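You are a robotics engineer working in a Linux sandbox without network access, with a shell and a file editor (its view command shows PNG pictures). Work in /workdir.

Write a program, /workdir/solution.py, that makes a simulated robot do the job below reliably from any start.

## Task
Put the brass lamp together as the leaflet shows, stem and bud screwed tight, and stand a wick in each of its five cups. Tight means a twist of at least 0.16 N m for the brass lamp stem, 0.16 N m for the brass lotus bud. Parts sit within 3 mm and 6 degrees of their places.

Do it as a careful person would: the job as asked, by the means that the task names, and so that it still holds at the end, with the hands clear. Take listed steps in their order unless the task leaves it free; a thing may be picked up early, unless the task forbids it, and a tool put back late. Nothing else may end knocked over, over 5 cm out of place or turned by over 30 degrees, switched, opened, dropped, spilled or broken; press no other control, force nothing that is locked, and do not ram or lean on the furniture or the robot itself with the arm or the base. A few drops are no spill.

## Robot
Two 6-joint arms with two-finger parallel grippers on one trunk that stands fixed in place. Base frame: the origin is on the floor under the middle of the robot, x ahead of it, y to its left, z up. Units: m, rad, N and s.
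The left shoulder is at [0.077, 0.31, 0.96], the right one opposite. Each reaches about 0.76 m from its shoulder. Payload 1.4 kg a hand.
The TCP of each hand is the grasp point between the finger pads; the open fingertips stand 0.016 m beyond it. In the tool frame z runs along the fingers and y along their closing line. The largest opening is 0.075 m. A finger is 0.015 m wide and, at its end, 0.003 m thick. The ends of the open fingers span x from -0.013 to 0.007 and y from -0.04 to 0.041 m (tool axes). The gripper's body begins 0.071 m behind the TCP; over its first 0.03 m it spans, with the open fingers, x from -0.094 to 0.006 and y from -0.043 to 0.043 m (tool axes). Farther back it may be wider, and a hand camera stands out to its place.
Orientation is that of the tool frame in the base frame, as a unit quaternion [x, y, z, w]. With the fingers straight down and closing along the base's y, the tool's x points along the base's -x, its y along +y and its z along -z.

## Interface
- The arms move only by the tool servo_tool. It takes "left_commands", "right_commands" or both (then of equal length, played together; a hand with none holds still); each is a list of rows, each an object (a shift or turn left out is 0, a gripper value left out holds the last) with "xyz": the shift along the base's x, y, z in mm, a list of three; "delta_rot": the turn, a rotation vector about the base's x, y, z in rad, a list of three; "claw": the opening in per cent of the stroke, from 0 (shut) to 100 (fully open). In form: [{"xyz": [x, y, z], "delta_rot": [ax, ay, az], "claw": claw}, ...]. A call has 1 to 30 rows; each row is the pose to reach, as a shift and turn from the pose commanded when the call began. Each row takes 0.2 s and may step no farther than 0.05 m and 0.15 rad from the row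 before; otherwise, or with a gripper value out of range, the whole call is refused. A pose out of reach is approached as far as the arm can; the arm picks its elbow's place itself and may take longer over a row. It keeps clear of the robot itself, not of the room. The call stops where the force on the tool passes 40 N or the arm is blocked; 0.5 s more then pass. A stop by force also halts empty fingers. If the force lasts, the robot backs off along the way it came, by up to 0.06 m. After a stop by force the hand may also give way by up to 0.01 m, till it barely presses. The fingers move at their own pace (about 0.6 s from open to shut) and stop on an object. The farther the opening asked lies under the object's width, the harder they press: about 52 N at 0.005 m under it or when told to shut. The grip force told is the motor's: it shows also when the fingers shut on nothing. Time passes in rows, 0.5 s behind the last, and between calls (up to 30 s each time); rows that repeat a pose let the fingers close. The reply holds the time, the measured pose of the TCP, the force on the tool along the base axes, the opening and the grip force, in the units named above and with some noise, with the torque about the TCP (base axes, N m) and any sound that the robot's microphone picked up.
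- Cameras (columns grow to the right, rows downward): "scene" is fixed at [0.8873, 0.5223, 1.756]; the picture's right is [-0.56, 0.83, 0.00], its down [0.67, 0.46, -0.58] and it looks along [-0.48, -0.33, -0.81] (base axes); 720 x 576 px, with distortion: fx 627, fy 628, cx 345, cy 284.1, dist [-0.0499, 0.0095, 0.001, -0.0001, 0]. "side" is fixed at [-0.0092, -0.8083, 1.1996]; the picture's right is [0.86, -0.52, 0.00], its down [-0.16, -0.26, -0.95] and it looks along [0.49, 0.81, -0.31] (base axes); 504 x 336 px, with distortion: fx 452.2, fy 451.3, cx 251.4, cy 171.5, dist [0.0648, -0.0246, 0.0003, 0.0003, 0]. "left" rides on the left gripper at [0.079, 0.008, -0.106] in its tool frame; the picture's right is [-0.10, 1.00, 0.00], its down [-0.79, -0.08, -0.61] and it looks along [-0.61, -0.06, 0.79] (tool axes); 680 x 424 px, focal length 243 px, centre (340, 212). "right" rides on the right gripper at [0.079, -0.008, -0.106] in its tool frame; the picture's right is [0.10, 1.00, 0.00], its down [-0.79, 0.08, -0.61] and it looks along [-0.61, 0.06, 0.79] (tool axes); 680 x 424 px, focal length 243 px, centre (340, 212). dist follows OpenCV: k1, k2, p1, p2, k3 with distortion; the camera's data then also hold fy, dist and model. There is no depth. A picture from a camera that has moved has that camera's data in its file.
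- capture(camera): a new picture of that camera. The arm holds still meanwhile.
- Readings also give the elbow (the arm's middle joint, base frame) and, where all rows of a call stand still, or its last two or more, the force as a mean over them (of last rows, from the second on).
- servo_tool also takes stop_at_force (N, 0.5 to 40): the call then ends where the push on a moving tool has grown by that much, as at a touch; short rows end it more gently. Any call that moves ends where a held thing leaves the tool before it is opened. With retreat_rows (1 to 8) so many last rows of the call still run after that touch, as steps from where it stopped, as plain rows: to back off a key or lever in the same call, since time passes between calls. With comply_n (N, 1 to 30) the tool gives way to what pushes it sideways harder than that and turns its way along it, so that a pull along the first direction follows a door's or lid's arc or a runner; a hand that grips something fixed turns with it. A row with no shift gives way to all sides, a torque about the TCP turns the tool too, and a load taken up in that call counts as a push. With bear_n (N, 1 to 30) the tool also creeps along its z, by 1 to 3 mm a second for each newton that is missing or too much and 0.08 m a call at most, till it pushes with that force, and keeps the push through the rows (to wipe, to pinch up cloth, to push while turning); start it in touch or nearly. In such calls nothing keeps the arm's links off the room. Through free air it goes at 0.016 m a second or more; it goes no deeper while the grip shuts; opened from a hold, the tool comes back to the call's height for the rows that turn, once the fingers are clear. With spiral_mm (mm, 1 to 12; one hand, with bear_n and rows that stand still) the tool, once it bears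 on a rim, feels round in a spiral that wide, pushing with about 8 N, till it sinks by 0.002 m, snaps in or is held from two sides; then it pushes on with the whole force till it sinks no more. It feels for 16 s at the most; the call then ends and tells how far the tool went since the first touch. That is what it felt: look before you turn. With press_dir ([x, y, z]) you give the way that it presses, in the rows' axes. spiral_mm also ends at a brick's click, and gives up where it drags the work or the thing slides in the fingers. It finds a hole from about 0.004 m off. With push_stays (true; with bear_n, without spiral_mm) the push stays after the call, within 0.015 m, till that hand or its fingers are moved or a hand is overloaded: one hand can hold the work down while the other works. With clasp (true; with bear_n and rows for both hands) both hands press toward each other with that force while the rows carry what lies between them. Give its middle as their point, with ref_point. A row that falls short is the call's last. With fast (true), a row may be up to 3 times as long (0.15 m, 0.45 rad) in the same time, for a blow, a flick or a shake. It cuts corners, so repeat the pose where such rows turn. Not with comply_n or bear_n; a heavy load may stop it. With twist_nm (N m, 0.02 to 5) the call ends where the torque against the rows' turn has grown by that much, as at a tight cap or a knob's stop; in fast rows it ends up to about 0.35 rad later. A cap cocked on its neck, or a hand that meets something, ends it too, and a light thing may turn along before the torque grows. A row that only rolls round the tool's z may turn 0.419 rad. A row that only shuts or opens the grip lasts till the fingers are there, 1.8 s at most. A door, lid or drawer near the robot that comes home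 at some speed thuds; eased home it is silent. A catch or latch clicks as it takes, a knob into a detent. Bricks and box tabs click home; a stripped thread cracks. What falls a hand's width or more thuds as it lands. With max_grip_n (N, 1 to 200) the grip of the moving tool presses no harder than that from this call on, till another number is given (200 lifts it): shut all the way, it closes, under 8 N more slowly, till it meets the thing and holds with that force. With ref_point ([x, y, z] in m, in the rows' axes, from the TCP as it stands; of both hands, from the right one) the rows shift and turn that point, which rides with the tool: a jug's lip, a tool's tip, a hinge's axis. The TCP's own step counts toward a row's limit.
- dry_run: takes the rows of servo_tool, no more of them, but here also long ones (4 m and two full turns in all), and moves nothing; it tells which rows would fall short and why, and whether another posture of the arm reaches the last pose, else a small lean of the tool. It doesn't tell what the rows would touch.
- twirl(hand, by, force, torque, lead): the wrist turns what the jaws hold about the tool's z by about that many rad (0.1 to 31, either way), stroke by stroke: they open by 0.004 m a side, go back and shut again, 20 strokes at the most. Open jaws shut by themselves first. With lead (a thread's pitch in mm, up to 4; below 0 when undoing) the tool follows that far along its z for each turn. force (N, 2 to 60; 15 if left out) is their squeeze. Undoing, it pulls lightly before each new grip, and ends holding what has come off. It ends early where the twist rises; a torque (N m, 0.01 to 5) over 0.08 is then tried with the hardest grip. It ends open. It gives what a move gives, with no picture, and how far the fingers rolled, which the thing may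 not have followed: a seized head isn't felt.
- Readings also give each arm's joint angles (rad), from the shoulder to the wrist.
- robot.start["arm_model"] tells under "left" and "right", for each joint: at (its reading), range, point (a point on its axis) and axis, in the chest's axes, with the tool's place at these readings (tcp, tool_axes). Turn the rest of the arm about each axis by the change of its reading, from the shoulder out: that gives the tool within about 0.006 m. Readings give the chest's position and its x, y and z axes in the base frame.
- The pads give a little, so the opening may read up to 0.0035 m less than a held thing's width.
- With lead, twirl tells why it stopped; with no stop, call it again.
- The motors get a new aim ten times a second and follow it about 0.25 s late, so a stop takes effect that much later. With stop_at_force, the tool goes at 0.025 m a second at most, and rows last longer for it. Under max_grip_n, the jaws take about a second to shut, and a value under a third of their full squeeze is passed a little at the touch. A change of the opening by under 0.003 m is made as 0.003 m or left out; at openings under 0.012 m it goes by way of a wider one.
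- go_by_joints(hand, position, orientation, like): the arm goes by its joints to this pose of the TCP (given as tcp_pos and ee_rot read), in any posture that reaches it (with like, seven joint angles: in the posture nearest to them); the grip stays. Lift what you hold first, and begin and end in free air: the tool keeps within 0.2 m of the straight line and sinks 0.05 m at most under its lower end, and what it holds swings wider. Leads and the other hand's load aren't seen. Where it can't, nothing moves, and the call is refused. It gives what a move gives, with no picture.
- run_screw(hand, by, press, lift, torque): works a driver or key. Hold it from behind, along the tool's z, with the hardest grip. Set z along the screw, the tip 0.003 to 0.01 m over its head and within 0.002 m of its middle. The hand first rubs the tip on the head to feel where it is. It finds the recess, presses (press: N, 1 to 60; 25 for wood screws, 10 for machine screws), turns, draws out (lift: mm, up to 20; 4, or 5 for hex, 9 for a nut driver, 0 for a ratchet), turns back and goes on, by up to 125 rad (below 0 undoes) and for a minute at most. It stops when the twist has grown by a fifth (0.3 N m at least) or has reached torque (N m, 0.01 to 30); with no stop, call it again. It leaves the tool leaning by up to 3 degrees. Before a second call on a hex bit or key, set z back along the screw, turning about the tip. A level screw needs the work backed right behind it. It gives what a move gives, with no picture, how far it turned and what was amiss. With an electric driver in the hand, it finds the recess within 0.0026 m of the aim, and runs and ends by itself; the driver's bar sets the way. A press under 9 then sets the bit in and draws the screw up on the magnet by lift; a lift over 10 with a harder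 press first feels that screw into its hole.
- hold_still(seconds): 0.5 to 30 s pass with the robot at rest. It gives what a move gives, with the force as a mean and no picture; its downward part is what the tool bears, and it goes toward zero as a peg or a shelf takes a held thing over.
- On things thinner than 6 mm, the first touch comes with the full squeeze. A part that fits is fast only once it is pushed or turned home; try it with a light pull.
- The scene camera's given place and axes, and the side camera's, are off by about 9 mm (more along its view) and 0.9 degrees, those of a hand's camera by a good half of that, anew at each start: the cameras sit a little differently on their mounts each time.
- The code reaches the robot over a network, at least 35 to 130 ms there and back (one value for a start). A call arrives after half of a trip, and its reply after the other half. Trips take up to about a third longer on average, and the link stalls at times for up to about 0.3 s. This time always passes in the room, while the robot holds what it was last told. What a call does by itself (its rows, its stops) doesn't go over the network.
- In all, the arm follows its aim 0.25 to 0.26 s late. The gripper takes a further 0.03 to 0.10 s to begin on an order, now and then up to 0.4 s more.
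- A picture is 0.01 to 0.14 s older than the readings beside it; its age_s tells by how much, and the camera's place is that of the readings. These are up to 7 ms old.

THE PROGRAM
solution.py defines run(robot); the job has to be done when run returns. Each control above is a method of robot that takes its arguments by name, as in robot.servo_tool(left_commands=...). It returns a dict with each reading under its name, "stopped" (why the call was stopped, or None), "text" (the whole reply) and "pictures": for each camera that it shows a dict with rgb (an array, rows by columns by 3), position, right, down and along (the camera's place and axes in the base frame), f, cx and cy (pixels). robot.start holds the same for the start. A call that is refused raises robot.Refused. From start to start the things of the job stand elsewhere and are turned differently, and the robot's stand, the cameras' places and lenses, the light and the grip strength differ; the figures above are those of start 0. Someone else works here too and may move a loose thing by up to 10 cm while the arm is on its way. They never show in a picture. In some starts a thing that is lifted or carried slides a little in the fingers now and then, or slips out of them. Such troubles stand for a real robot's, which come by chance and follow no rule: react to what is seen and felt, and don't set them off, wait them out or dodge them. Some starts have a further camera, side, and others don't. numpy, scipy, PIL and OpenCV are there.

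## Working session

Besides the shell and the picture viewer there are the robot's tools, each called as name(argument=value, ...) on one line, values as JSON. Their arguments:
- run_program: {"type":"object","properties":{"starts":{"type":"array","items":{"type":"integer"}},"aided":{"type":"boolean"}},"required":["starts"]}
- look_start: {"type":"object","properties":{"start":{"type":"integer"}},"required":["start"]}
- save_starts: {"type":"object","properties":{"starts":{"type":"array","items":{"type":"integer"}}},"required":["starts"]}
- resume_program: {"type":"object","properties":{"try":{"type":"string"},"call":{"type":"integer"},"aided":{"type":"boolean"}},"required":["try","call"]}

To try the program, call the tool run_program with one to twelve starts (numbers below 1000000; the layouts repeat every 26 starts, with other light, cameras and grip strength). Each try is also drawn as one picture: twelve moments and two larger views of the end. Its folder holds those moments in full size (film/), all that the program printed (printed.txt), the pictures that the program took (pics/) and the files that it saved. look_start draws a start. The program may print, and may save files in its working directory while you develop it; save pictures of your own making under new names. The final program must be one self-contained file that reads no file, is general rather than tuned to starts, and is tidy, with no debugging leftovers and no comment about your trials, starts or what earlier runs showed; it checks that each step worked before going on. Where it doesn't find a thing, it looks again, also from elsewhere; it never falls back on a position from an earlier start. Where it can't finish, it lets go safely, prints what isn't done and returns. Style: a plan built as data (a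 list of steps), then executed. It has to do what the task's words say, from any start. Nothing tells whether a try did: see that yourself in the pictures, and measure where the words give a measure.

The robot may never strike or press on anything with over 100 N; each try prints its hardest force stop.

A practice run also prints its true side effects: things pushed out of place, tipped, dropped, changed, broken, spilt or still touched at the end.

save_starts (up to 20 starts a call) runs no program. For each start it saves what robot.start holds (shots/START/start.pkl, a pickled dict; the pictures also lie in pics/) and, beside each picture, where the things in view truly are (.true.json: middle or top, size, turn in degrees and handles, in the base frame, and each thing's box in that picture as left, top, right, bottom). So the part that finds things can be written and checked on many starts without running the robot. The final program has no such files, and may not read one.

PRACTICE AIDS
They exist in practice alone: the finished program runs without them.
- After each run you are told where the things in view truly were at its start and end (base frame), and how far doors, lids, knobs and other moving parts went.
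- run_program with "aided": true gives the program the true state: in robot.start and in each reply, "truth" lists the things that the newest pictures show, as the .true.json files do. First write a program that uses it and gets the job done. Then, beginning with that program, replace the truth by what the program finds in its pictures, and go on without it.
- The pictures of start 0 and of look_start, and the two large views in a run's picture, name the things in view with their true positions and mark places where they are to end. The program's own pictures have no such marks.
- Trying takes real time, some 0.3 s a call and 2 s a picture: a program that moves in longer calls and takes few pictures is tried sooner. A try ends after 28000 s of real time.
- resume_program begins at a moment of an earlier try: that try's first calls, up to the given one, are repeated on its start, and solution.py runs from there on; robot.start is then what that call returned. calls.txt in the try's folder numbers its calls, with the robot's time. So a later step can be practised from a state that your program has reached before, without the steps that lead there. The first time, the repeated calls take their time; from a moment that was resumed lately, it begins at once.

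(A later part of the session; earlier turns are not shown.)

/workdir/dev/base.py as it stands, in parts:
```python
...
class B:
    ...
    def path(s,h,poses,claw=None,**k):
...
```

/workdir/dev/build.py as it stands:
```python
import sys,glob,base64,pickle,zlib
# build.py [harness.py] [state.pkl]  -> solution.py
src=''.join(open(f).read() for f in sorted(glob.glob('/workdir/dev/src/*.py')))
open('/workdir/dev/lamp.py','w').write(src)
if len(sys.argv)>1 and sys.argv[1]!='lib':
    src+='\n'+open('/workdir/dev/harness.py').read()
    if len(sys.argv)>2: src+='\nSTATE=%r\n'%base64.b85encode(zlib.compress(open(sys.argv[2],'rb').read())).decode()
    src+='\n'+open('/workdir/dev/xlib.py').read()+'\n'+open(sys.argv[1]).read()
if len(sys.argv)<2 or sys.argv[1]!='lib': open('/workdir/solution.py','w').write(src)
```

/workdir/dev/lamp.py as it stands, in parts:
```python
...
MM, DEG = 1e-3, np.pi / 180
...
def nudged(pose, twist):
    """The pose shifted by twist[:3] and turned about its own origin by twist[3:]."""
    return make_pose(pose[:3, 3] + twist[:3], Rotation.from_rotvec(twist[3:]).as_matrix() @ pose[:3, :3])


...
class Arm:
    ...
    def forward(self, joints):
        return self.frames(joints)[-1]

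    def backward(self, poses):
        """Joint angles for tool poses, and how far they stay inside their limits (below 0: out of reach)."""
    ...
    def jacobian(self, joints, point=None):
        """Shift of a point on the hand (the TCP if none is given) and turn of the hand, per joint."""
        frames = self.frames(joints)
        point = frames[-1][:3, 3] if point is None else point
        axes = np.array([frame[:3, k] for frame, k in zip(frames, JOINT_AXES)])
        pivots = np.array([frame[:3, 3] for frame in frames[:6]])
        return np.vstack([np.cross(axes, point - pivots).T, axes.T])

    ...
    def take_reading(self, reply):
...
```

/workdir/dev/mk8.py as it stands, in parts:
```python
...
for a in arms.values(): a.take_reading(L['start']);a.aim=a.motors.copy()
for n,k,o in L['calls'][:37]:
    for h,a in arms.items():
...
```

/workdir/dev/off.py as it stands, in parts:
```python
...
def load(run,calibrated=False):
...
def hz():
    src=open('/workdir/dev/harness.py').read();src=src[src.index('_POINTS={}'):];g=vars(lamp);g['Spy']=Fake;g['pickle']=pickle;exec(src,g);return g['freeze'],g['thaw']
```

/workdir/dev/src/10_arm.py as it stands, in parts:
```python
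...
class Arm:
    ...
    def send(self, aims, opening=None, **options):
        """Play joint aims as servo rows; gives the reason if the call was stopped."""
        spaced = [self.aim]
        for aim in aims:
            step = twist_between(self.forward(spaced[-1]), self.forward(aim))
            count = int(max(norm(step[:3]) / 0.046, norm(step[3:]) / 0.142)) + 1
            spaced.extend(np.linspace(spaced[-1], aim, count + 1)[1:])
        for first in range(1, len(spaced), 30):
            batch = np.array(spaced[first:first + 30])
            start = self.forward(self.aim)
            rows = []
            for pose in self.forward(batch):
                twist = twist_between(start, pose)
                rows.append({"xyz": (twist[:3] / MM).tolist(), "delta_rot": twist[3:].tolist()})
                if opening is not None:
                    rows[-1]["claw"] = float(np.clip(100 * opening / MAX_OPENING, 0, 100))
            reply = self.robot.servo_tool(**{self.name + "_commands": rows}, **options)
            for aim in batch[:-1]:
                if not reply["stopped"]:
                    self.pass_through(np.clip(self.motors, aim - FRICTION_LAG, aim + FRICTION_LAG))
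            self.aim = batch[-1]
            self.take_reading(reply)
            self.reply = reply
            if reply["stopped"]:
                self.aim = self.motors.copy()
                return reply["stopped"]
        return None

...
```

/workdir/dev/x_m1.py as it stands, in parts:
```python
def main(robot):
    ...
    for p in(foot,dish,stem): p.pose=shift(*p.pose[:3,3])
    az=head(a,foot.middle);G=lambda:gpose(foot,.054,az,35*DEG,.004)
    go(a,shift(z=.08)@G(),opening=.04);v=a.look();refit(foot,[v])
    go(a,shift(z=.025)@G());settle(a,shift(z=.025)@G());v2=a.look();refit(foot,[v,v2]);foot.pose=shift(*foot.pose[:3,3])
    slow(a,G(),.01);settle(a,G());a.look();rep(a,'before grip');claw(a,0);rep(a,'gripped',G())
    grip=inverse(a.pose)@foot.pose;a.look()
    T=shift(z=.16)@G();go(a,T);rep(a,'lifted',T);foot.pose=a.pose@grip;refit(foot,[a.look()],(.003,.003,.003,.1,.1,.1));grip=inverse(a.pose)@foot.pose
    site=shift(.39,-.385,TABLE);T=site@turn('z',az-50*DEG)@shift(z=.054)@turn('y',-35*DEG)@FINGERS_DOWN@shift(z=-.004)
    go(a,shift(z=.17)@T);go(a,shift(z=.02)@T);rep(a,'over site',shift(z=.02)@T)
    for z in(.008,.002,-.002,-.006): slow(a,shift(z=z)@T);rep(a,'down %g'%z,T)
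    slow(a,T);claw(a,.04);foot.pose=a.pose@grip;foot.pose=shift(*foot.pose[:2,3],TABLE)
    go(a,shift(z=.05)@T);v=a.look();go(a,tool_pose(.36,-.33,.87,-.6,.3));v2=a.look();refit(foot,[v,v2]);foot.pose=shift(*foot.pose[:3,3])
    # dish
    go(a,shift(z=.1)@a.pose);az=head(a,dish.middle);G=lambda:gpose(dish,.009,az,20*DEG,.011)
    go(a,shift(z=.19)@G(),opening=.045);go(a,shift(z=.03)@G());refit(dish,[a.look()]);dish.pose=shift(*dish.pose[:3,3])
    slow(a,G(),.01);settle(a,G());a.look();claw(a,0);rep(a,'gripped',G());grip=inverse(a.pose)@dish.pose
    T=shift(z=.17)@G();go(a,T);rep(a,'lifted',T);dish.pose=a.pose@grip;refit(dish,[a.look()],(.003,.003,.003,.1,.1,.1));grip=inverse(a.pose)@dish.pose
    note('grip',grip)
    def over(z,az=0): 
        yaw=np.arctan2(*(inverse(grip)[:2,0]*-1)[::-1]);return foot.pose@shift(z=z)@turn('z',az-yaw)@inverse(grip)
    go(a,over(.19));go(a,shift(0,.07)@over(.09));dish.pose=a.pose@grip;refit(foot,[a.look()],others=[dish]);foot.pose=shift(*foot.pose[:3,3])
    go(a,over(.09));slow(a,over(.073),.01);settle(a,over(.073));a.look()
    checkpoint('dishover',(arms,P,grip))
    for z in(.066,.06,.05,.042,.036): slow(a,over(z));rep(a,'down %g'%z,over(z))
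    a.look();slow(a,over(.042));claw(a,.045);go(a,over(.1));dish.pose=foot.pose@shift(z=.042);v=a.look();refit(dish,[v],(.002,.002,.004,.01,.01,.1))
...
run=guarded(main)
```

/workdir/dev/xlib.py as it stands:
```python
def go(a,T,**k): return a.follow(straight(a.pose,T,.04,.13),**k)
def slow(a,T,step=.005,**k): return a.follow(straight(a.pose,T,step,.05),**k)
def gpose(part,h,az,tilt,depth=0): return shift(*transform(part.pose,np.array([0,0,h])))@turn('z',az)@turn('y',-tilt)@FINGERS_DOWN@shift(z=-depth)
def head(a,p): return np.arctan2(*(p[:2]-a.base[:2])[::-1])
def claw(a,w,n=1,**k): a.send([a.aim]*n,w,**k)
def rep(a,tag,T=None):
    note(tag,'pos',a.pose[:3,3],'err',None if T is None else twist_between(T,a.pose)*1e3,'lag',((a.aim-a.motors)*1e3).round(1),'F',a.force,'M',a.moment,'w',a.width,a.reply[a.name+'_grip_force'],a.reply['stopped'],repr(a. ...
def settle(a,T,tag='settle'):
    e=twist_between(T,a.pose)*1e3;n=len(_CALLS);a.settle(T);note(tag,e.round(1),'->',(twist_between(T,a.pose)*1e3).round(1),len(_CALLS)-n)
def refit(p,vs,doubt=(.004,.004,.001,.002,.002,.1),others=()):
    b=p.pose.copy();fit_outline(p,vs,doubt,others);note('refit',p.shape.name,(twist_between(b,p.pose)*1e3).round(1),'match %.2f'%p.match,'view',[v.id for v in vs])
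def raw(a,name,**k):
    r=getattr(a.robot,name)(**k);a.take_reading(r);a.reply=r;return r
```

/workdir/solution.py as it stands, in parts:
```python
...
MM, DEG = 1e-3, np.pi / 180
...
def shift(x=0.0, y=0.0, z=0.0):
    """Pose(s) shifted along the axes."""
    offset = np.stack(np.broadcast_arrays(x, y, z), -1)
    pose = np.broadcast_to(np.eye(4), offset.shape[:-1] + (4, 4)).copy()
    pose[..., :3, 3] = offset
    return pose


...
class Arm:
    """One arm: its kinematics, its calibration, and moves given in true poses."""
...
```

```bash
cd /workdir/dev && python3 - <<'E'
from off import *
L=pickle.load(open('../runs/008_start8/log.pkl','rb'))
for n,k,o in L['calls']:
    print(n,{a:(b if 'comm' not in a else (len(b),b[-1])) for a,b in k.items()},o.get('stopped'),o.get('right_tcp_pos'),o.get('right_joint angles'),o['text'][:200])
print(L['start'].keys(),L['start']['right_tcp_pos'])
E
```

```text
servo_tool {'right_commands': (13, {'xyz': [114.171403745427, 390.67326126898695, -108.11543696681258], 'delta_rot': [0.2647962997079153, -0.5016795063216021, 0.9459647428808585], 'claw': 53.333333333333336})} None [0.3729, 0.1324, 0.9543] [0.956, 1.058, 0.0, 0.332, 1.349, 1.602, -0.023] time: 52.9
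left_tcp_pos: [0.2197, 0.3611, 1.0031]
left_ee_rot: [-0.002, 0.999, 0.003, 0.053]
left_ft_force: [0.5, 0.0, -0.8]
left_moment: [0.05, -0.01, 0.02]
left_grip_width: 0.0749
left_grip_force: 0
capture {'camera': 'right'} None None None taken
servo_tool {'right_commands': (6, {'xyz': [8.151703639433737, -3.331304204704982, -59.53699013754143], 'delta_rot': [0.004477306604185923, 0.006422130582741479, -0.024646712509384813]})} None [0.3678, 0.1254, 0.9555] [0.956, 1.058, 0.0, 0.321, 1.393, 1.604, -0.026] time: 53.8
left_tcp_pos: [0.2197, 0.3611, 1.0032]
left_ee_rot: [-0.002, 0.999, 0.003, 0.053]
left_ft_force: [-0.1, 0.0, -0.5]
left_moment: [0.03, 0.0, 0.04]
left_grip_width: 0.0749
left_grip_force: 0.
servo_tool {'right_commands': (2, {'xyz': [0.8363734709722626, 1.5517276818602377, 11.156147450137821], 'delta_rot': [0.01207867001810183, -0.011331638968774796, 0.0010080932981808388]})} None [0.3669, 0.1244, 0.9624] [0.958, 1.072, 0.0, 0.265, 1.428, 1.604, -0.024] time: 55.4
left_tcp_pos: [0.2197, 0.3611, 1.0032]
left_ee_rot: [-0.002, 0.999, 0.003, 0.053]
left_ft_force: [0.5, -0.3, -1.4]
left_moment: [0.05, -0.03, 0.02]
left_grip_width: 0.0749
left_grip_force: 
dict_keys(['stopped', 'text', 'time', 'left_tcp_pos', 'left_ee_rot', 'left_ft_force', 'left_moment', 'left_grip_width', 'left_grip_force', 'left_joint angles', 'left_elbow', 'right_tcp_pos', 'right_ee_rot', 'right_ft_force', 'right_moment', 'right_grip_width', 'right_grip_force', 'right_joint angles', 'right_elbow', 'chest position', 'chest axes', 'taken', 'arm_model']) [0.3471, 0.0623, 0.9742]
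```

```bash
cd /workdir/dev && sed -i "s/L\['calls'\]\[:37\]/L['calls'][:36]/" mk8.py && sed -i 's|norm(step\[:3\]) / 0.046, norm(step\[3:\]) / 0.142|norm(step[:3]) / 0.044, norm(step[3:]) / 0.14|' src/10_arm.py && python3 build.py lib && OMP_NUM_THREADS=1 python3 mk8.py | tail -3 && python3 build.py x_m1.py s8.pkl
```

```text
[  5.658  -8.141  -7.794   1.88  -11.179   8.411]
[ -1.334  14.971 -15.372  10.043   7.786  -3.638]
taken
```

resume_program(try="007_start8", call=36)

```text
start 8: the program ran to its end; ended at 65 s after 15 calls; force stops 0; side effects: lamp foot is still touched; picture: runs/009_start8/film.png
truly, at the start (base frame, m): brass lamp foot middle [0.419, 0.18, 0.784], turned 116.0 degrees; brass drip dish middle [0.445, -0.01, 0.771], turned -90.0 degrees; five-cup lamp ring middle [0.405, -0.13, 0.772], turned -90.0 degrees; cotton wick middle [0.374, -0.24, 0.779], turned -162.0 degrees; cotton wick middle [0.493, -0.134, 0.779], turned -36.0 degrees; cotton wick middle [0.344, -0.02, 0.779], turned -144.0 degrees; cotton wick middle [0.525, -0.041, 0.768], turned -89.0 degrees; cotton wick middle [0.265, -0.141, 0.756], turned 91.0 degrees; brass lamp stem middle [0.475, -0.21, 0.827], turned -90.0 degrees; brass lotus bud middle [0.413, -0.226, 0.777], turned 22.0 degrees; sponge middle [0.35, -0.59, 0.766]; lamp parts board middle [0.405, -0.095, 0.762], turned -90.0 degrees; yellow sari doll middle [0.642, 0.051, 0.841], turned 90.0 degrees; lights switch middle [0.625, -0.476, 0.802], turned to 24.0 degrees (shut 0.0, open 24.0); carousel switch middle [0.624, -0.429, 0.802], turned to -0.0 degrees (shut 0.0, open 24.0); speed dial middle [0.625, -0.543, 0.813], turned to 60.0 degrees (shut 0.0, open 120.0)
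truly, at the end (base frame, m): brass lamp foot middle [0.419, 0.18, 0.784], turned 116.0 degrees; brass drip dish middle [0.445, -0.01, 0.771], turned -90.0 degrees; five-cup lamp ring middle [0.405, -0.13, 0.772], turned -90.0 degrees; cotton wick middle [0.374, -0.24, 0.779], turned -162.0 degrees; cotton wick middle [0.493, -0.134, 0.779], turned -36.0 degrees; cotton wick middle [0.344, -0.02, 0.779], turned -144.0 degrees; cotton wick middle [0.525, -0.041, 0.768], turned -89.0 degrees; cotton wick middle [0.265, -0.141, 0.756], turned 91.0 degrees; brass lamp stem middle [0.475, -0.21, 0.827], turned -90.0 degrees; brass lotus bud middle [0.413, -0.226, 0.777], turned 22.0 degrees; yellow sari doll middle [0.642, 0.051, 0.841], turned 90.0 degrees; lamp parts board middle [0.405, -0.095, 0.762], turned -90.0 degrees; clay dancer figurine middle [0.591, 0.387, 0.823], turned 2.0 degrees; lamp leaflet middle [0.396, 0.522, 0.883], turned -85.0 degrees; blue-frocked doll rider middle [0.806, 0.109, 0.868], turned to -0.0 degrees (shut -70.0, open 70.0); rose-frocked doll rider middle [0.806, 0.028, 0.868], turned to -0.0 degrees (shut -70.0, open 70.0)
truly, parts that move: lights switch turns from 0 (shut) to 24 (open) degrees: 24 at the start, 24 to 24 on the way, 24 at the end; carousel switch turns from 0 (shut) to 24 (open) degrees: -0 at the start, -0 to -0 on the way, -0 at the end; speed dial turns from 0 (shut) to 120 (open) degrees: 60 at the start, 60 to 60 on the way, 60 at the end; blue-frocked doll rider turns from -70 (shut) to 70 (open) degrees: -0 at the start, -0 to -0 on the way, -0 at the end; rose-frocked doll rider turns from -70 (shut) to 70 (open) degrees: -0 at the start, -0 to -0 on the way, -0 at the end
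EXC
```

```bash
cd /workdir && cat runs/009_start8/out.txt | cut -c1-420 | grep -v '^ *[~^]'
```

```text
[2] refit foot [-1.4  0.3  1.1  6.8  1.3 88.7] match 0.57 view [0]
[4] settle [ 0.1 -0.8  0.5 -5.3  0.1 -2.5] -> [-0.2 -0.1  0.  -0.9  0.9 -0.3] 1
[5] refit foot [-0.3 -0.1  0.8  9.5  2.1  6.9] match 0.69 view [0, 1]
[12] settle [ 0.4 -0.   2.2  2.1 -1.3 -0.3] -> [-0.1 -0.6 -0.4 -1.6  1.9 -1.1] 6
[13] before grip pos [0.4107 0.1763 0.8104] err None lag [ 0.4  0.2 -0.1 -9.5 -0.4 -0.1] F [-2.3 -3.4 -0.9] M [ 0.02  0.04 -0.03] w 0.0402 0.1 None 'time: 63.7\nleft_tcp_pos: [0.2199, 0.361, 1.0035]\nleft_ee_rot: [-0.002, 0.999, 0.004, 0.054]\nleft_ft_force: [0.9, -1.0, -0.8]\nleft_moment: [0.01, -0.02, 0.03]\nleft_grip_width: 0.0749\nleft_grip_force: 0.1\nleft_joint angles: [-0.314, -0.316, 0.0, 1.983, 1.37, 1.543, 
[14] gripped pos [0.4105 0.1764 0.8104] err [-0.2708 -0.4594 -0.4018  0.4298  4.6863 -6.0659] lag [ 0.9 -0.2  0.4 -8.8 -1.3 -7.1] F [ 0.3 -1.6  1.5] M [0.2  0.27 0.03] w 0.007 57.8 None 'time: 65.1\nleft_tcp_pos: [0.2199, 0.361, 1.0035]\nleft_ee_rot: [-0.002, 0.999, 0.004, 0.054]\nleft_ft_force: [0.7, -0.9, -0.2]\nleft_mean force: [0.4, -0.34, -0.59]\nleft_moment: [0.06, 0.03, 0.03]\nleft_grip_width: 0.0749\nleft_gri
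[15] Traceback (most recent call last):
  File "solution.py", line 720, in run
    try: fn(r)
  File "solution.py", line 768, in main
    T=shift(z=.16)@G();go(a,T);rep(a,'lifted',T);foot.pose=a.pose@grip;refit(foot,[a.look()],(.003,.003,.003,.1,.1,.1));grip=inverse(a.pose)@foot.pose
  File "solution.py", line 745, in go
    def go(a,T,**k): return a.follow(straight(a.pose,T,.04,.13),**k)
  File "solution.py", line 254, in follow
    raise Trouble("a pose is out of reach")
<run_path>.Trouble: a pose is out of reach
```

```bash
cd /workdir/dev && sed -i "s/repr(a.reply\['text'\]\[:300\])/[l for l in a.reply['text'].split('\\\\n') if l and not l.startswith(('left_','right_','chest','time'))]/" xlib.py && python3 - <<'E'
s=open('x_m1.py').read()
s=s.replace("T=shift(z=.16)@G();go(a,T)","T=shift(z=.1)@G();go(a,T)").replace("go(a,shift(z=.17)@T);go(a,shift(z=.02)@T)","go(a,shift(-.1,-.1,.03)@a.pose);go(a,shift(0,.1,.17)@T);go(a,shift(z=.15)@T);go(a,shift(z=.02)@T)")
s=s.replace("az,20*DEG,.011","az,25*DEG,.010").replace("shift(z=.19)@G()","shift(z=.17)@G()")
open('x_m1.py','w').write(s)
E
cat > dry.py <<'E'
# run solution.py against a purely kinematic robot (no pictures) to catch silly errors
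import sys,os,pickle,numpy as np;sys.path.insert(0,'/workdir');os.chdir('/tmp')
import solution as S
class R:
    Refused=RuntimeError;start={}
    def __getattr__(s,n): return lambda **k:{'stopped':None,'text':'','pictures':{h:dict(rgb=np.full((424,680,3),99,np.uint8),f=243,cx=340,cy=212) for h in('left','right')},'left_grip_force':0,'right_grip_force':0}
def tr(s,r): s.motors=s.aim.copy();s.force=s.moment=np.zeros(3)
S.Arm.take_reading=tr;S.fit_outline=lambda *a,**k:None
S.run(R());print(''.join(l for l in open('out.txt') if l[0]!='[' or 'Trace' in l)[-1500:])
E
python3 build.py x_m1.py s8.pkl && python3 dry.py
```

```text
 [-0.6128  0.7902  0.0023 -0.0024]
 [ 0.3268  0.2561 -0.9097  0.0145]
 [ 0.      0.      0.      1.    ]]
```

resume_program(try="007_start8", call=36)

```text
start 8: the program ran to its end; ended at 167 s after 106 calls; force stops 2, the hardest at 46 N; side effects: lamp wick on the floor; picture: runs/010_start8/film.png
truly, at the start (base frame, m): brass lamp foot middle [0.419, 0.18, 0.784], turned 116.0 degrees; brass drip dish middle [0.445, -0.01, 0.771], turned -90.0 degrees; five-cup lamp ring middle [0.405, -0.13, 0.772], turned -90.0 degrees; cotton wick middle [0.374, -0.24, 0.779], turned -162.0 degrees; cotton wick middle [0.493, -0.134, 0.779], turned -36.0 degrees; cotton wick middle [0.344, -0.02, 0.779], turned -144.0 degrees; cotton wick middle [0.525, -0.041, 0.768], turned -89.0 degrees; cotton wick middle [0.265, -0.141, 0.756], turned 91.0 degrees; brass lamp stem middle [0.475, -0.21, 0.827], turned -90.0 degrees; brass lotus bud middle [0.413, -0.226, 0.777], turned 22.0 degrees; sponge middle [0.35, -0.59, 0.766]; lamp parts board middle [0.405, -0.095, 0.762], turned -90.0 degrees; yellow sari doll middle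 [0.642, 0.051, 0.841], turned 90.0 degrees; lights switch middle [0.625, -0.476, 0.802], turned to 24.0 degrees (shut 0.0, open 24.0); carousel switch middle [0.624, -0.429, 0.802], turned to -0.0 degrees (shut 0.0, open 24.0); speed dial middle [0.625, -0.543, 0.813], turned to 60.0 degrees (shut 0.0, open 120.0)
truly, at the end (base frame, m): brass lamp foot middle [0.395, -0.376, 0.799], turned 48.0 degrees; brass drip dish middle [0.393, -0.11, 0.771], turned -73.0 degrees; five-cup lamp ring middle [0.392, -0.233, 0.772], turned -74.0 degrees; cotton wick middle [0.432, -0.336, 0.771], turned -92.0 degrees; cotton wick middle [0.475, -0.213, 0.779], turned -20.0 degrees; cotton wick middle [0.306, -0.175, 0.771], turned -175.0 degrees; cotton wick middle [0.513, -0.048, 0.756], turned -71.0 degrees; cotton wick middle [0.199, -0.213, 0.006], turned -140.0 degrees; brass lamp stem middle [0.48, -0.29, 0.827], turned -73.0 degrees; brass lotus bud middle [0.436, -0.31, 0.777], turned 57.0 degrees; umbrella switch middle [0.624, -0.382, 0.802], turned to -0.0 degrees (shut 0.0, open 24.0); lamp parts board middle [0.38, -0.201, 0.762], turned -73.0 degrees; carousel switch middle [0.624, -0.429, 0.802], turned to -0.0 degrees (shut 0.0, open 24.0); swing switch middle [0.624, -0.335, 0.802], turned to -0.0 degrees (shut 0.0, open 24.0); lights switch middle [0.625, -0.476, 0.802], turned to 24.0 degrees (shut 0.0, open 24.0); sponge middle [0.35, -0.59, 0.766]
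truly, parts that move: lights switch turns from 0 (shut) to 24 (open) degrees: 24 at the start, 24 to 24 on the way, 24 at the end; carousel switch turns from 0 (shut) to 24 (open) degrees: -0 at the start, -0 to -0 on the way, -0 at the end; speed dial turns from 0 (shut) to 120 (open) degrees: 60 at the start, 60 to 60 on the way, 60 at the end; blue-frocked doll rider turns from -70 (shut) to 70 (open) degrees: -0 at the start, -0 to -0 on the way, -0 at the end; rose-frocked doll rider turns from -70 (shut) to 70 (open) degrees: -0 at the start, -0 to -0 on the way, -0 at the end; umbrella switch turns from 0 (shut) to 24 (open) degrees: -0 at the start, -0 to -0 on the way, -0 at the end; swing switch turns from 0 (shut) to 24 (open) degrees: -0 at the start, -0 to -0 on the way, -0 at the end; canopy tassel turns from -60 (shut) to 60 (open) degrees: 0 at the start, 0 to 0 on the way, 0 at the end
```

```bash
cd /workdir && cat runs/010_start8/out.txt | cut -c1-260 | grep -v '^ *[~^]'
```

```text
[2] refit foot [ -0.9   0.8   0.2   3.4  -0.5 173.6] match 0.45 view [0]
[8] settle [ 0.4  0.3  1.3  4.  -2.9 -0.6] -> [ 0.2  0.1  0.2  0.1  0.1 -0.7] 5
[9] refit foot [-0.3 -0.6  0.8  6.6 -0.7 76.2] match 0.55 view [0, 1]
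[16] settle [-0.1 -0.8  0.8 -0.9 -0.7 -1.6] -> [ 0.1  0.8  0.4  2.4 -2.4 -0.2] 6
[17] before grip pos [0.4114 0.1775 0.8103] err None lag [-4.6  8.8  5.8 -2.8  5.8 -0.1] F [1.6 0.6 1. ] M [-0.04  0.    0.02] w 0.0402 0.0 None ["right joints allow a turn about the tool's z of: [2.094, -2.094]"]
[18] gripped pos [0.4115 0.1772 0.8093] err [ 0.1978  0.395  -0.564   5.0144  1.0588 -0.1158] lag [-2.6  9.   1.9  1.1  1.1 -1. ] F [0.8 1.8 2. ] M [0.01 0.26 0.02] w 0.007 58.5 None ["right joints allow a turn about the tool's z of: [2.094, -2.094]"]
[20] lifted pos [0.3877 0.1445 0.8286] err [ -23.5451  -32.2667  -81.3017 -182.8046  137.7338   -1.457 ] lag [  2.4 -80.9 -89.8 -50.5  -7.9  -3.8] F [ -4.2  -5.  -15.8] M [ 0.08 -0.06  0.  ] w 0.007 57.8 None ["right joints allow a turn about the tool's z of: 
[21] refit foot [   2.3    4.4   -2.6   48.5  -50.4 -144.3] match 0.56 view [4]
[25] over site pos [ 0.3537 -0.3754  0.8265] err [-34.0216   9.7758  -0.7322  61.9374 132.876  -26.7346] lag [  13.4   51.9   15.5 -198.2   -0.9  -15.9] F [-12.5  -2.2  21.7] M [0.61 0.33 0.13] w 0.007 57.7 None ["right joints allow a turn about the tool's z o
[26] down 0.008 pos [ 0.3562 -0.3757  0.8228] err [-31.5396   9.4634  15.4772  59.8756 120.4499 -25.1193] lag [  18.7   78.3   24.2 -220.7  -12.3  -29. ] F [-16.7  -1.3  29.1] M [0.81 0.51 0.18] w 0.007 58.3 None ["right joints allow a turn about the tool's z 
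[27] down 0.002 pos [ 0.3612 -0.3758  0.8215] err [-26.479    9.3101  14.2129  63.0201  92.9771 -20.3134] lag [  20.7   91.8   23.3 -207.9  -27.1  -28.9] F [-18.2  -2.5  34.4] M [0.89 0.52 0.17] w 0.007 58.3 None ["right joints allow a turn about the tool's z 
[28] down -0.002 pos [ 0.3651 -0.3755  0.8264] err [-22.5978   9.6068  19.137   78.3098  72.1452 -27.067 ] lag [0. 0. 0. 0. 0. 0.] F [-2.  -0.9  2.5] M [ 0.2  -0.03 -0.01] w 0.007 57.2 stopped in row 8 (right hand): the force on the tool passed its limit at 40
[29] down -0.006 pos [ 0.3699 -0.3756  0.8267] err [-17.7869   9.5352  19.4222  82.1796  50.3504 -25.5376] lag [0. 0. 0. 0. 0. 0.] F [-1.9 -0.2  1.8] M [ 0.24  0.03 -0.04] w 0.007 58.5 stopped in row 9 (right hand): the force on the tool passed its limit at 46
[35] refit foot [ 1.   0.1 -0.7  0.1 -0.1 43.6] match 0.17 view [5, 6]
[39] refit dish [  0.4   0.6  -0.5  -0.1   0.1 -11.5] match 0.14 view [7]
[46] settle [ -0.1  -1.1  -4.3 -12.3   6.9   1.4] -> [-0.5  0.2 -1.6 -1.4  1.7  2.4] 6
[48] gripped pos [ 0.434  -0.0144  0.7799] err [-0.6814  0.5268 -1.7543  0.0861  3.3927  2.5111] lag [ -1.5 -13.7   1.5   1.2  13.2   6.7] F [-0.4 -0.7 -0.1] M [-0.02 -0.02  0.01] w 0.0 43.1 None ["right joints allow a turn about the tool's z of: [2.094, -2.09
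[49] lifted pos [ 0.4317 -0.0176  0.9425] err [ -3.0499  -2.6487  -9.1721 -15.0774  12.3561   3.7962] lag [ -1.  -13.4 -37.4  21.    1.7   6. ] F [-1.9 -1.4 -1.7] M [0.07 0.   0.02] w 0.0 41.8 None ["right joints allow a turn about the tool's z of: [2.094, -2.
[50] refit dish [  0.2   0.6  -0.    4.9 -10.2 -51.9] match 0.32 view [9]
[50] grip [[-0.696  -0.5891 -0.4105  0.0024]
 [-0.6474  0.7621  0.0039 -0.0005]
 [ 0.3105  0.2685 -0.9119  0.0169]
 [ 0.      0.      0.      1.    ]]
[53] refit foot [-2.2  2.   0.9  0.4 -0.1 68.6] match 0.22 view [10]
[61] settle [ -0.9  -1.9  -4.6 -11.4  11.5   3.6] -> [-0.3 -0.5 -1.6 -3.6  3.  -4. ] 6
[62] checkpoint dishover
[63] down 0.066 pos [ 0.4064 -0.3887  0.8279] err [ 0.2705 -1.3029 -4.6789 -8.3713  6.2725  8.8016] lag [-1.  -4.9  8.   2.7 13.1  6.1] F [0.  0.6 1.8] M [ 0.01 -0.02  0.01] w 0.0 42.8 None ["right joints allow a turn about the tool's z of: [2.443, -1.745]", '
[64] down 0.06 pos [ 0.4068 -0.3884  0.8264] err [ 0.5985 -1.048  -0.177  -7.7652 -2.5824  2.4363] lag [ -2.8 -11.5   6.7  -1.8  12.9  11.4] F [-0.1 -1.1  0.3] M [-0.03  0.04  0.03] w 0.0 42.4 None ["right joints allow a turn about the tool's z of: [2.443, -1.
[65] down 0.05 pos [ 0.405  -0.388   0.8105] err [-1.1346 -0.6163 -6.0379 -5.3063  7.2284  2.3921] lag [-3.6 -5.2  1.7  8.3 13.2 11.4] F [0.1 0.  1.9] M [ 0.    0.03 -0.01] w 0.0 42.7 None ["right joints allow a turn about the tool's z of: [2.443, -1.745]", 's
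[66] down 0.042 pos [ 0.4088 -0.3891  0.8059] err [ 2.6039 -1.6654 -2.6349 -9.4788 -7.4419  2.367 ] lag [-4.2  0.2  7.  13.1 13.3 11.5] F [ 1.  -0.2  1.6] M [ 0.01 -0.01  0.05] w 0.0 42.7 None ["right joints allow a turn about the tool's z of: [2.443, -1.745]"
[67] down 0.036 pos [ 0.4138 -0.3905  0.8015] err [  7.5906  -3.0571  -1.0246 -14.753  -24.9373   4.174 ] lag [-3.1 -1.2 13.  27.9 12.9 13.3] F [-0.5 -0.8  2.7] M [ 0.02  0.04 -0.02] w 0.0 42.6 None ["right joints allow a turn about the tool's z of: [2.443, -1
[72] refit dish [-1.8 -0.3  1.8  6.8  4.6 -4.7] match 0.21 view [13]
[77] refit stem [ 0.7  0.4 -0.7  3.7  0.5 61.8] match 0.23 view [14, 15]
[84] settle [-0.9 -0.2 -4.9 -8.6  4.4  5.6] -> [-0.2 -0.3 -1.7 -2.5  2.   4.1] 6
[86] gripped pos [ 0.4645 -0.2129  0.8549] err [-1.8783 -0.1883 -1.8916 -4.3961  9.5124  5.4025] lag [ -4.1 -13.6  -6.5   3.4  14.2   9.3] F [-0.3 -0.5 -0.5] M [-0.01  0.01  0.05] w 0.0 44.3 None ["right joints allow a turn about the tool's z of: [2.094, -2.09
[87] lifted pos [ 0.4649 -0.2134  0.8795] err None lag [ -2.2 -31.1  -5.7   5.    5.5   7.8] F [-0.8  0.  -2.5] M [ 0.03 -0.02 -0.01] w 0.0 44.6 None ["right joints allow a turn about the tool's z of: [2.094, -2.094]", 'stops so far: 2, the hardest at 46 N']
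[89] refit stem [ 0.5  0.5 -1.   5.2 12.8  1. ] match 0.30 view [17]
[97] settle [-1.2 -1.7 -5.8 -9.8  7.5  3.4] -> [-1.3 -0.1 -2.6 -2.3  8.4  4.1] 6
[98] refit dish [ 0.1  0.3 -0.6 -4.5  4.1 77.8] match 0.18 view [18]
[98] checkpoint stemover
[99] down 0.069 pos [ 0.4073 -0.3876  0.9086] err [-0.1687 -0.3028 -3.6278 -4.3753 -1.3803  1.197 ] lag [-4.2  3.2 -5.9  9.5 11.1  8.3] F [ 0.9 -0.2  2.3] M [ 0.   -0.01  0.07] w 0.0 44.4 None ["right joints allow a turn about the tool's z of: [2.443, -1.745]"
[100] down 0.066 pos [ 0.4067 -0.3873  0.9045] err [-0.7558 -0.0279 -4.8076 -0.7408 10.2929  1.3494] lag [ -4.9   0.1 -14.3  15.2  10.3   6.9] F [-1.4  0.9  0. ] M [ 0.01 -0.02  0.02] w 0.0 44.4 None ["right joints allow a turn about the tool's z of: [2.443, -
[101] down 0.063 pos [ 0.4071 -0.3874  0.9018] err [-0.3647 -0.1711 -4.5186 -2.4087  4.6339  1.2705] lag [ -4.4 -17.9  -1.4   4.6  10.6   6.8] F [ 1.4 -0.2  0.8] M [ 0.    0.01 -0.03] w 0.0 45.1 None ["right joints allow a turn about the tool's z of: [2.443, -
[102] down 0.06 pos [ 0.407  -0.3874  0.9015] err [-0.3941 -0.1984 -1.7713 -2.4424  5.3088  3.1678] lag [ -3.3 -15.7  -6.2   5.5  10.3   8.7] F [ 0.2  0.1 -0.4] M [0.03 0.   0.  ] w 0.0 44.7 None ["right joints allow a turn about the tool's z of: [2.443, -1.74
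[103] down 0.056 pos [ 0.408  -0.3877  0.8978] err [ 0.5138 -0.4004 -1.4498 -4.3335 -2.8306  3.1378] lag [-4.  -3.8  2.3  2.2 10.2 10.1] F [-0.4  0.   1.5] M [0.01 0.03 0.  ] w 0.0 44.4 None ["right joints allow a turn about the tool's z of: [2.443, -1.745]", 
[104] down 0.052 pos [ 0.4058 -0.3872  0.8895] err [-1.6719  0.0769 -5.7544 -1.5128  9.9586  1.2838] lag [-4.2  1.9 -3.7  3.3 11.   8.3] F [-1.1  1.5  0. ] M [-0.02  0.01  0.01] w 0.0 44.9 None ["right joints allow a turn about the tool's z of: [2.443, -1.745]
[106] checkpoint stemon
```

```bash
cd /workdir/dev && cat > kfit.py <<'E'
from off import *
fr,th=hz()
run=sys.argv[1]
L=pickle.load(open(f'../runs/{run}/log.pkl','rb'));arms,P=th(open('s8.pkl','rb').read(),None)[:2];a=arms['right'];R=[]
for i,(n,k,o) in enumerate(L['calls']):
    if 'right_commands' in k:
        r=k['right_commands'][-1];a.aim=a.backward(nudged(a.forward(a.aim),np.r_[np.array(r['xyz'])*MM,r['delta_rot']]))[0];a.take_reading(o)
        tau=a.jacobian(a.motors).T@np.r_[o.get('right_mean force',a.force),a.moment];lag=a.aim-a.motors
        if o['stopped']: print(o['text'][o['text'].index('chest axes'):][-900:],o['stopped'])
        if 14<i<40: print(i,(lag*1e3).round(1),tau.round(2),((lag+tau/[80,80,80,10,10,10])*1e3).round(1))
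        R.append((i,lag,tau))
for sl in(slice(0,22),slice(26,None)):
  lag=np.array([r[1] for r in R[sl]]);tau=np.array([r[2] for r in R[sl]])
  for j in range(6):
    c=np.polyfit(lag[:,j],tau[:,j],1);print(j,c.round(3),np.std(tau[:,j]-np.polyval(c,lag[:,j])).round(3),lag[:,j].mean().round(4))
E
python3 kfit.py 010_start8
```

```text
15 [-4.6  8.8  5.8 -2.8  5.8 -0.1] [-0.54 -0.75 -0.72 -0.39 -0.16 -0.07] [-11.4  -0.6  -3.3 -41.9 -10.3  -7.2]
17 [-2.6  9.   1.9  1.1  1.1 -1. ] [-0.2  -1.   -1.12 -0.64  0.12  0.1 ] [ -5.1  -3.4 -12.2 -62.4  13.3   9.1]
19 [  2.4 -80.9 -89.8 -50.5  -7.9  -3.8] [0.24 9.28 6.46 2.38 0.04 0.01] [  5.4  35.   -9.1 187.3  -3.5  -2.4]
21 [-13.4 -90.5 -32.   15.2 -31.4  -2. ] [ 0.58  4.49  0.66 -1.63  0.28  0.1 ] [  -6.2  -34.4  -23.8 -147.6   -3.8    8.3]
22 [  1.3 -51.5 -74.5 -73.6   7.8   2.8] [-0.15  4.66  5.38  1.26 -0.13 -0.02] [-0.6  6.8 -7.2 52.4 -5.3  0.7]
23 [ -3.6 -49.  -66.1 -94.4  46.4   4.1] [ 0.03  4.88  5.59  1.52 -0.34  0.01] [-3.1 12.   3.8 57.3 12.8  4.8]
24 [  13.4   51.9   15.5 -198.2   -0.9  -15.9] [-1.5  -4.4  -0.93  1.52  0.1   0.2 ] [ -5.4  -3.1   3.8 -46.2   8.6   4.4]
25 [  18.7   78.3   24.2 -220.7  -12.3  -29. ] [-1.51 -5.79 -0.92  2.11  0.38  0.35] [-0.2  5.9 12.6 -9.4 26.   5.8]
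26 [  20.7   91.8   23.3 -207.9  -27.1  -28.9] [-2.02 -7.33 -1.99  1.75  0.38  0.39] [ -4.6   0.1  -1.6 -32.4  11.2  10.5]
chest axes: [[1.0, 0.0001, 0.0], [-0.0001, 1.0, 0.0], [0.0, 0.0, 1.0]]
stops so far: 1, the hardest at 40 N
stopped in row 8 (right hand): the force on the tool passed its limit at 40 N (the readings are from after the stop); the commanded pose is now the measured one stopped in row 8 (right hand): the force on the tool passed its limit at 40 N (the readings are from after the stop); the commanded pose is now the measured one
27 [  28.5  116.3   33.1 -223.3  -47.2  -41. ] [-0.45 -0.52 -0.03  0.19  0.01  0.09] [  22.9  109.9   32.7 -204.7  -46.   -32.1]
chest axes: [[1.0, 0.0001, 0.0], [-0.0001, 1.0, 0.0], [0.0, 0.0, 1.0]]
stops so far: 2, the hardest at 46 N
stopped in row 9 (right hand): the force on the tool passed its limit at 46 N (the readings are from after the stop); the commanded pose is now the measured one stopped in row 9 (right hand): the force on the tool passed its limit at 46 N (the readings are from after the stop); the commanded pose is now the measured one
28 [  53.9  266.2   45.7 -439.3 -100.8  -93.5] [-0.25 -0.22  0.28  0.34  0.11  0.17] [  50.8  263.4   49.2 -405.7  -89.8  -76.2]
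29 [  68.   378.6   31.6 -578.9 -142.  -143.2] [-1.5  -7.06 -1.88  1.35  0.84  0.45] [  49.3  290.3    8.1 -443.5  -58.3  -97.7]
30 [  46.5  305.4   29.  -393.3  -91.2 -113.3] [-0.98 -3.67 -1.97 -0.54 -0.14  0.03] [  34.3  259.5    4.4 -447.6 -105.2 -110.4]
31 [  39.   221.4   57.3 -420.8  -82.5 -102.8] [0.18 0.68 0.8  0.29 0.07 0.05] [  41.2  229.9   67.3 -392.3  -75.3  -97.5]
33 [  54.1  223.   -35.  -217.  -144.  -109.2] [-0.24  0.39  0.95  0.52 -0.12 -0.11] [  51.1  227.9  -23.2 -165.2 -156.3 -120. ]
35 [  55.1  125.6   55.  -236.5 -145.7 -114.7] [-0.1   0.25 -0.06 -0.29 -0.04  0.03] [  53.8  128.7   54.2 -265.3 -149.4 -111.7]
36 [ -20.8   24.6  211.2 -330.1  -69.1 -183. ] [-0.13  1.28  1.95  1.26 -0.05  0.04] [ -22.4   40.6  235.7 -204.6  -74.3 -178.9]
37 [ -24.8  134.4   69.8 -293.3  -71.1 -174.1] [ 0.08 -0.37 -0.39 -0.15  0.02  0.03] [ -23.7  129.8   64.9 -308.6  -69.3 -170.8]
39 [ -22.   145.1   52.1 -294.1  -73.3 -175.4] [-0.04 -0.29 -0.06  0.08 -0.04 -0.04] [ -22.5  141.5   51.4 -285.6  -77.6 -179.4]
0 [-76.208  -0.077] 0.321 0.0017
1 [-78.001   0.386] 1.211 0.0022
2 [-72.86   -0.021] 0.748 -0.0095
3 [-9.764  0.081] 0.826 -0.039
4 [-9.404  0.044] 0.09 0.0002
5 [-12.308   0.01 ] 0.036 -0.0033
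0 [-2.093  0.058] 0.201 0.0194
1 [-4.083  0.636] 0.424 0.129
2 [ 4.344 -0.197] 0.676 0.0717
3 [0.118 0.082] 0.425 -0.3123
4 [0.202 0.015] 0.094 -0.0799
5 [-0.237 -0.035] 0.041 -0.1324
```

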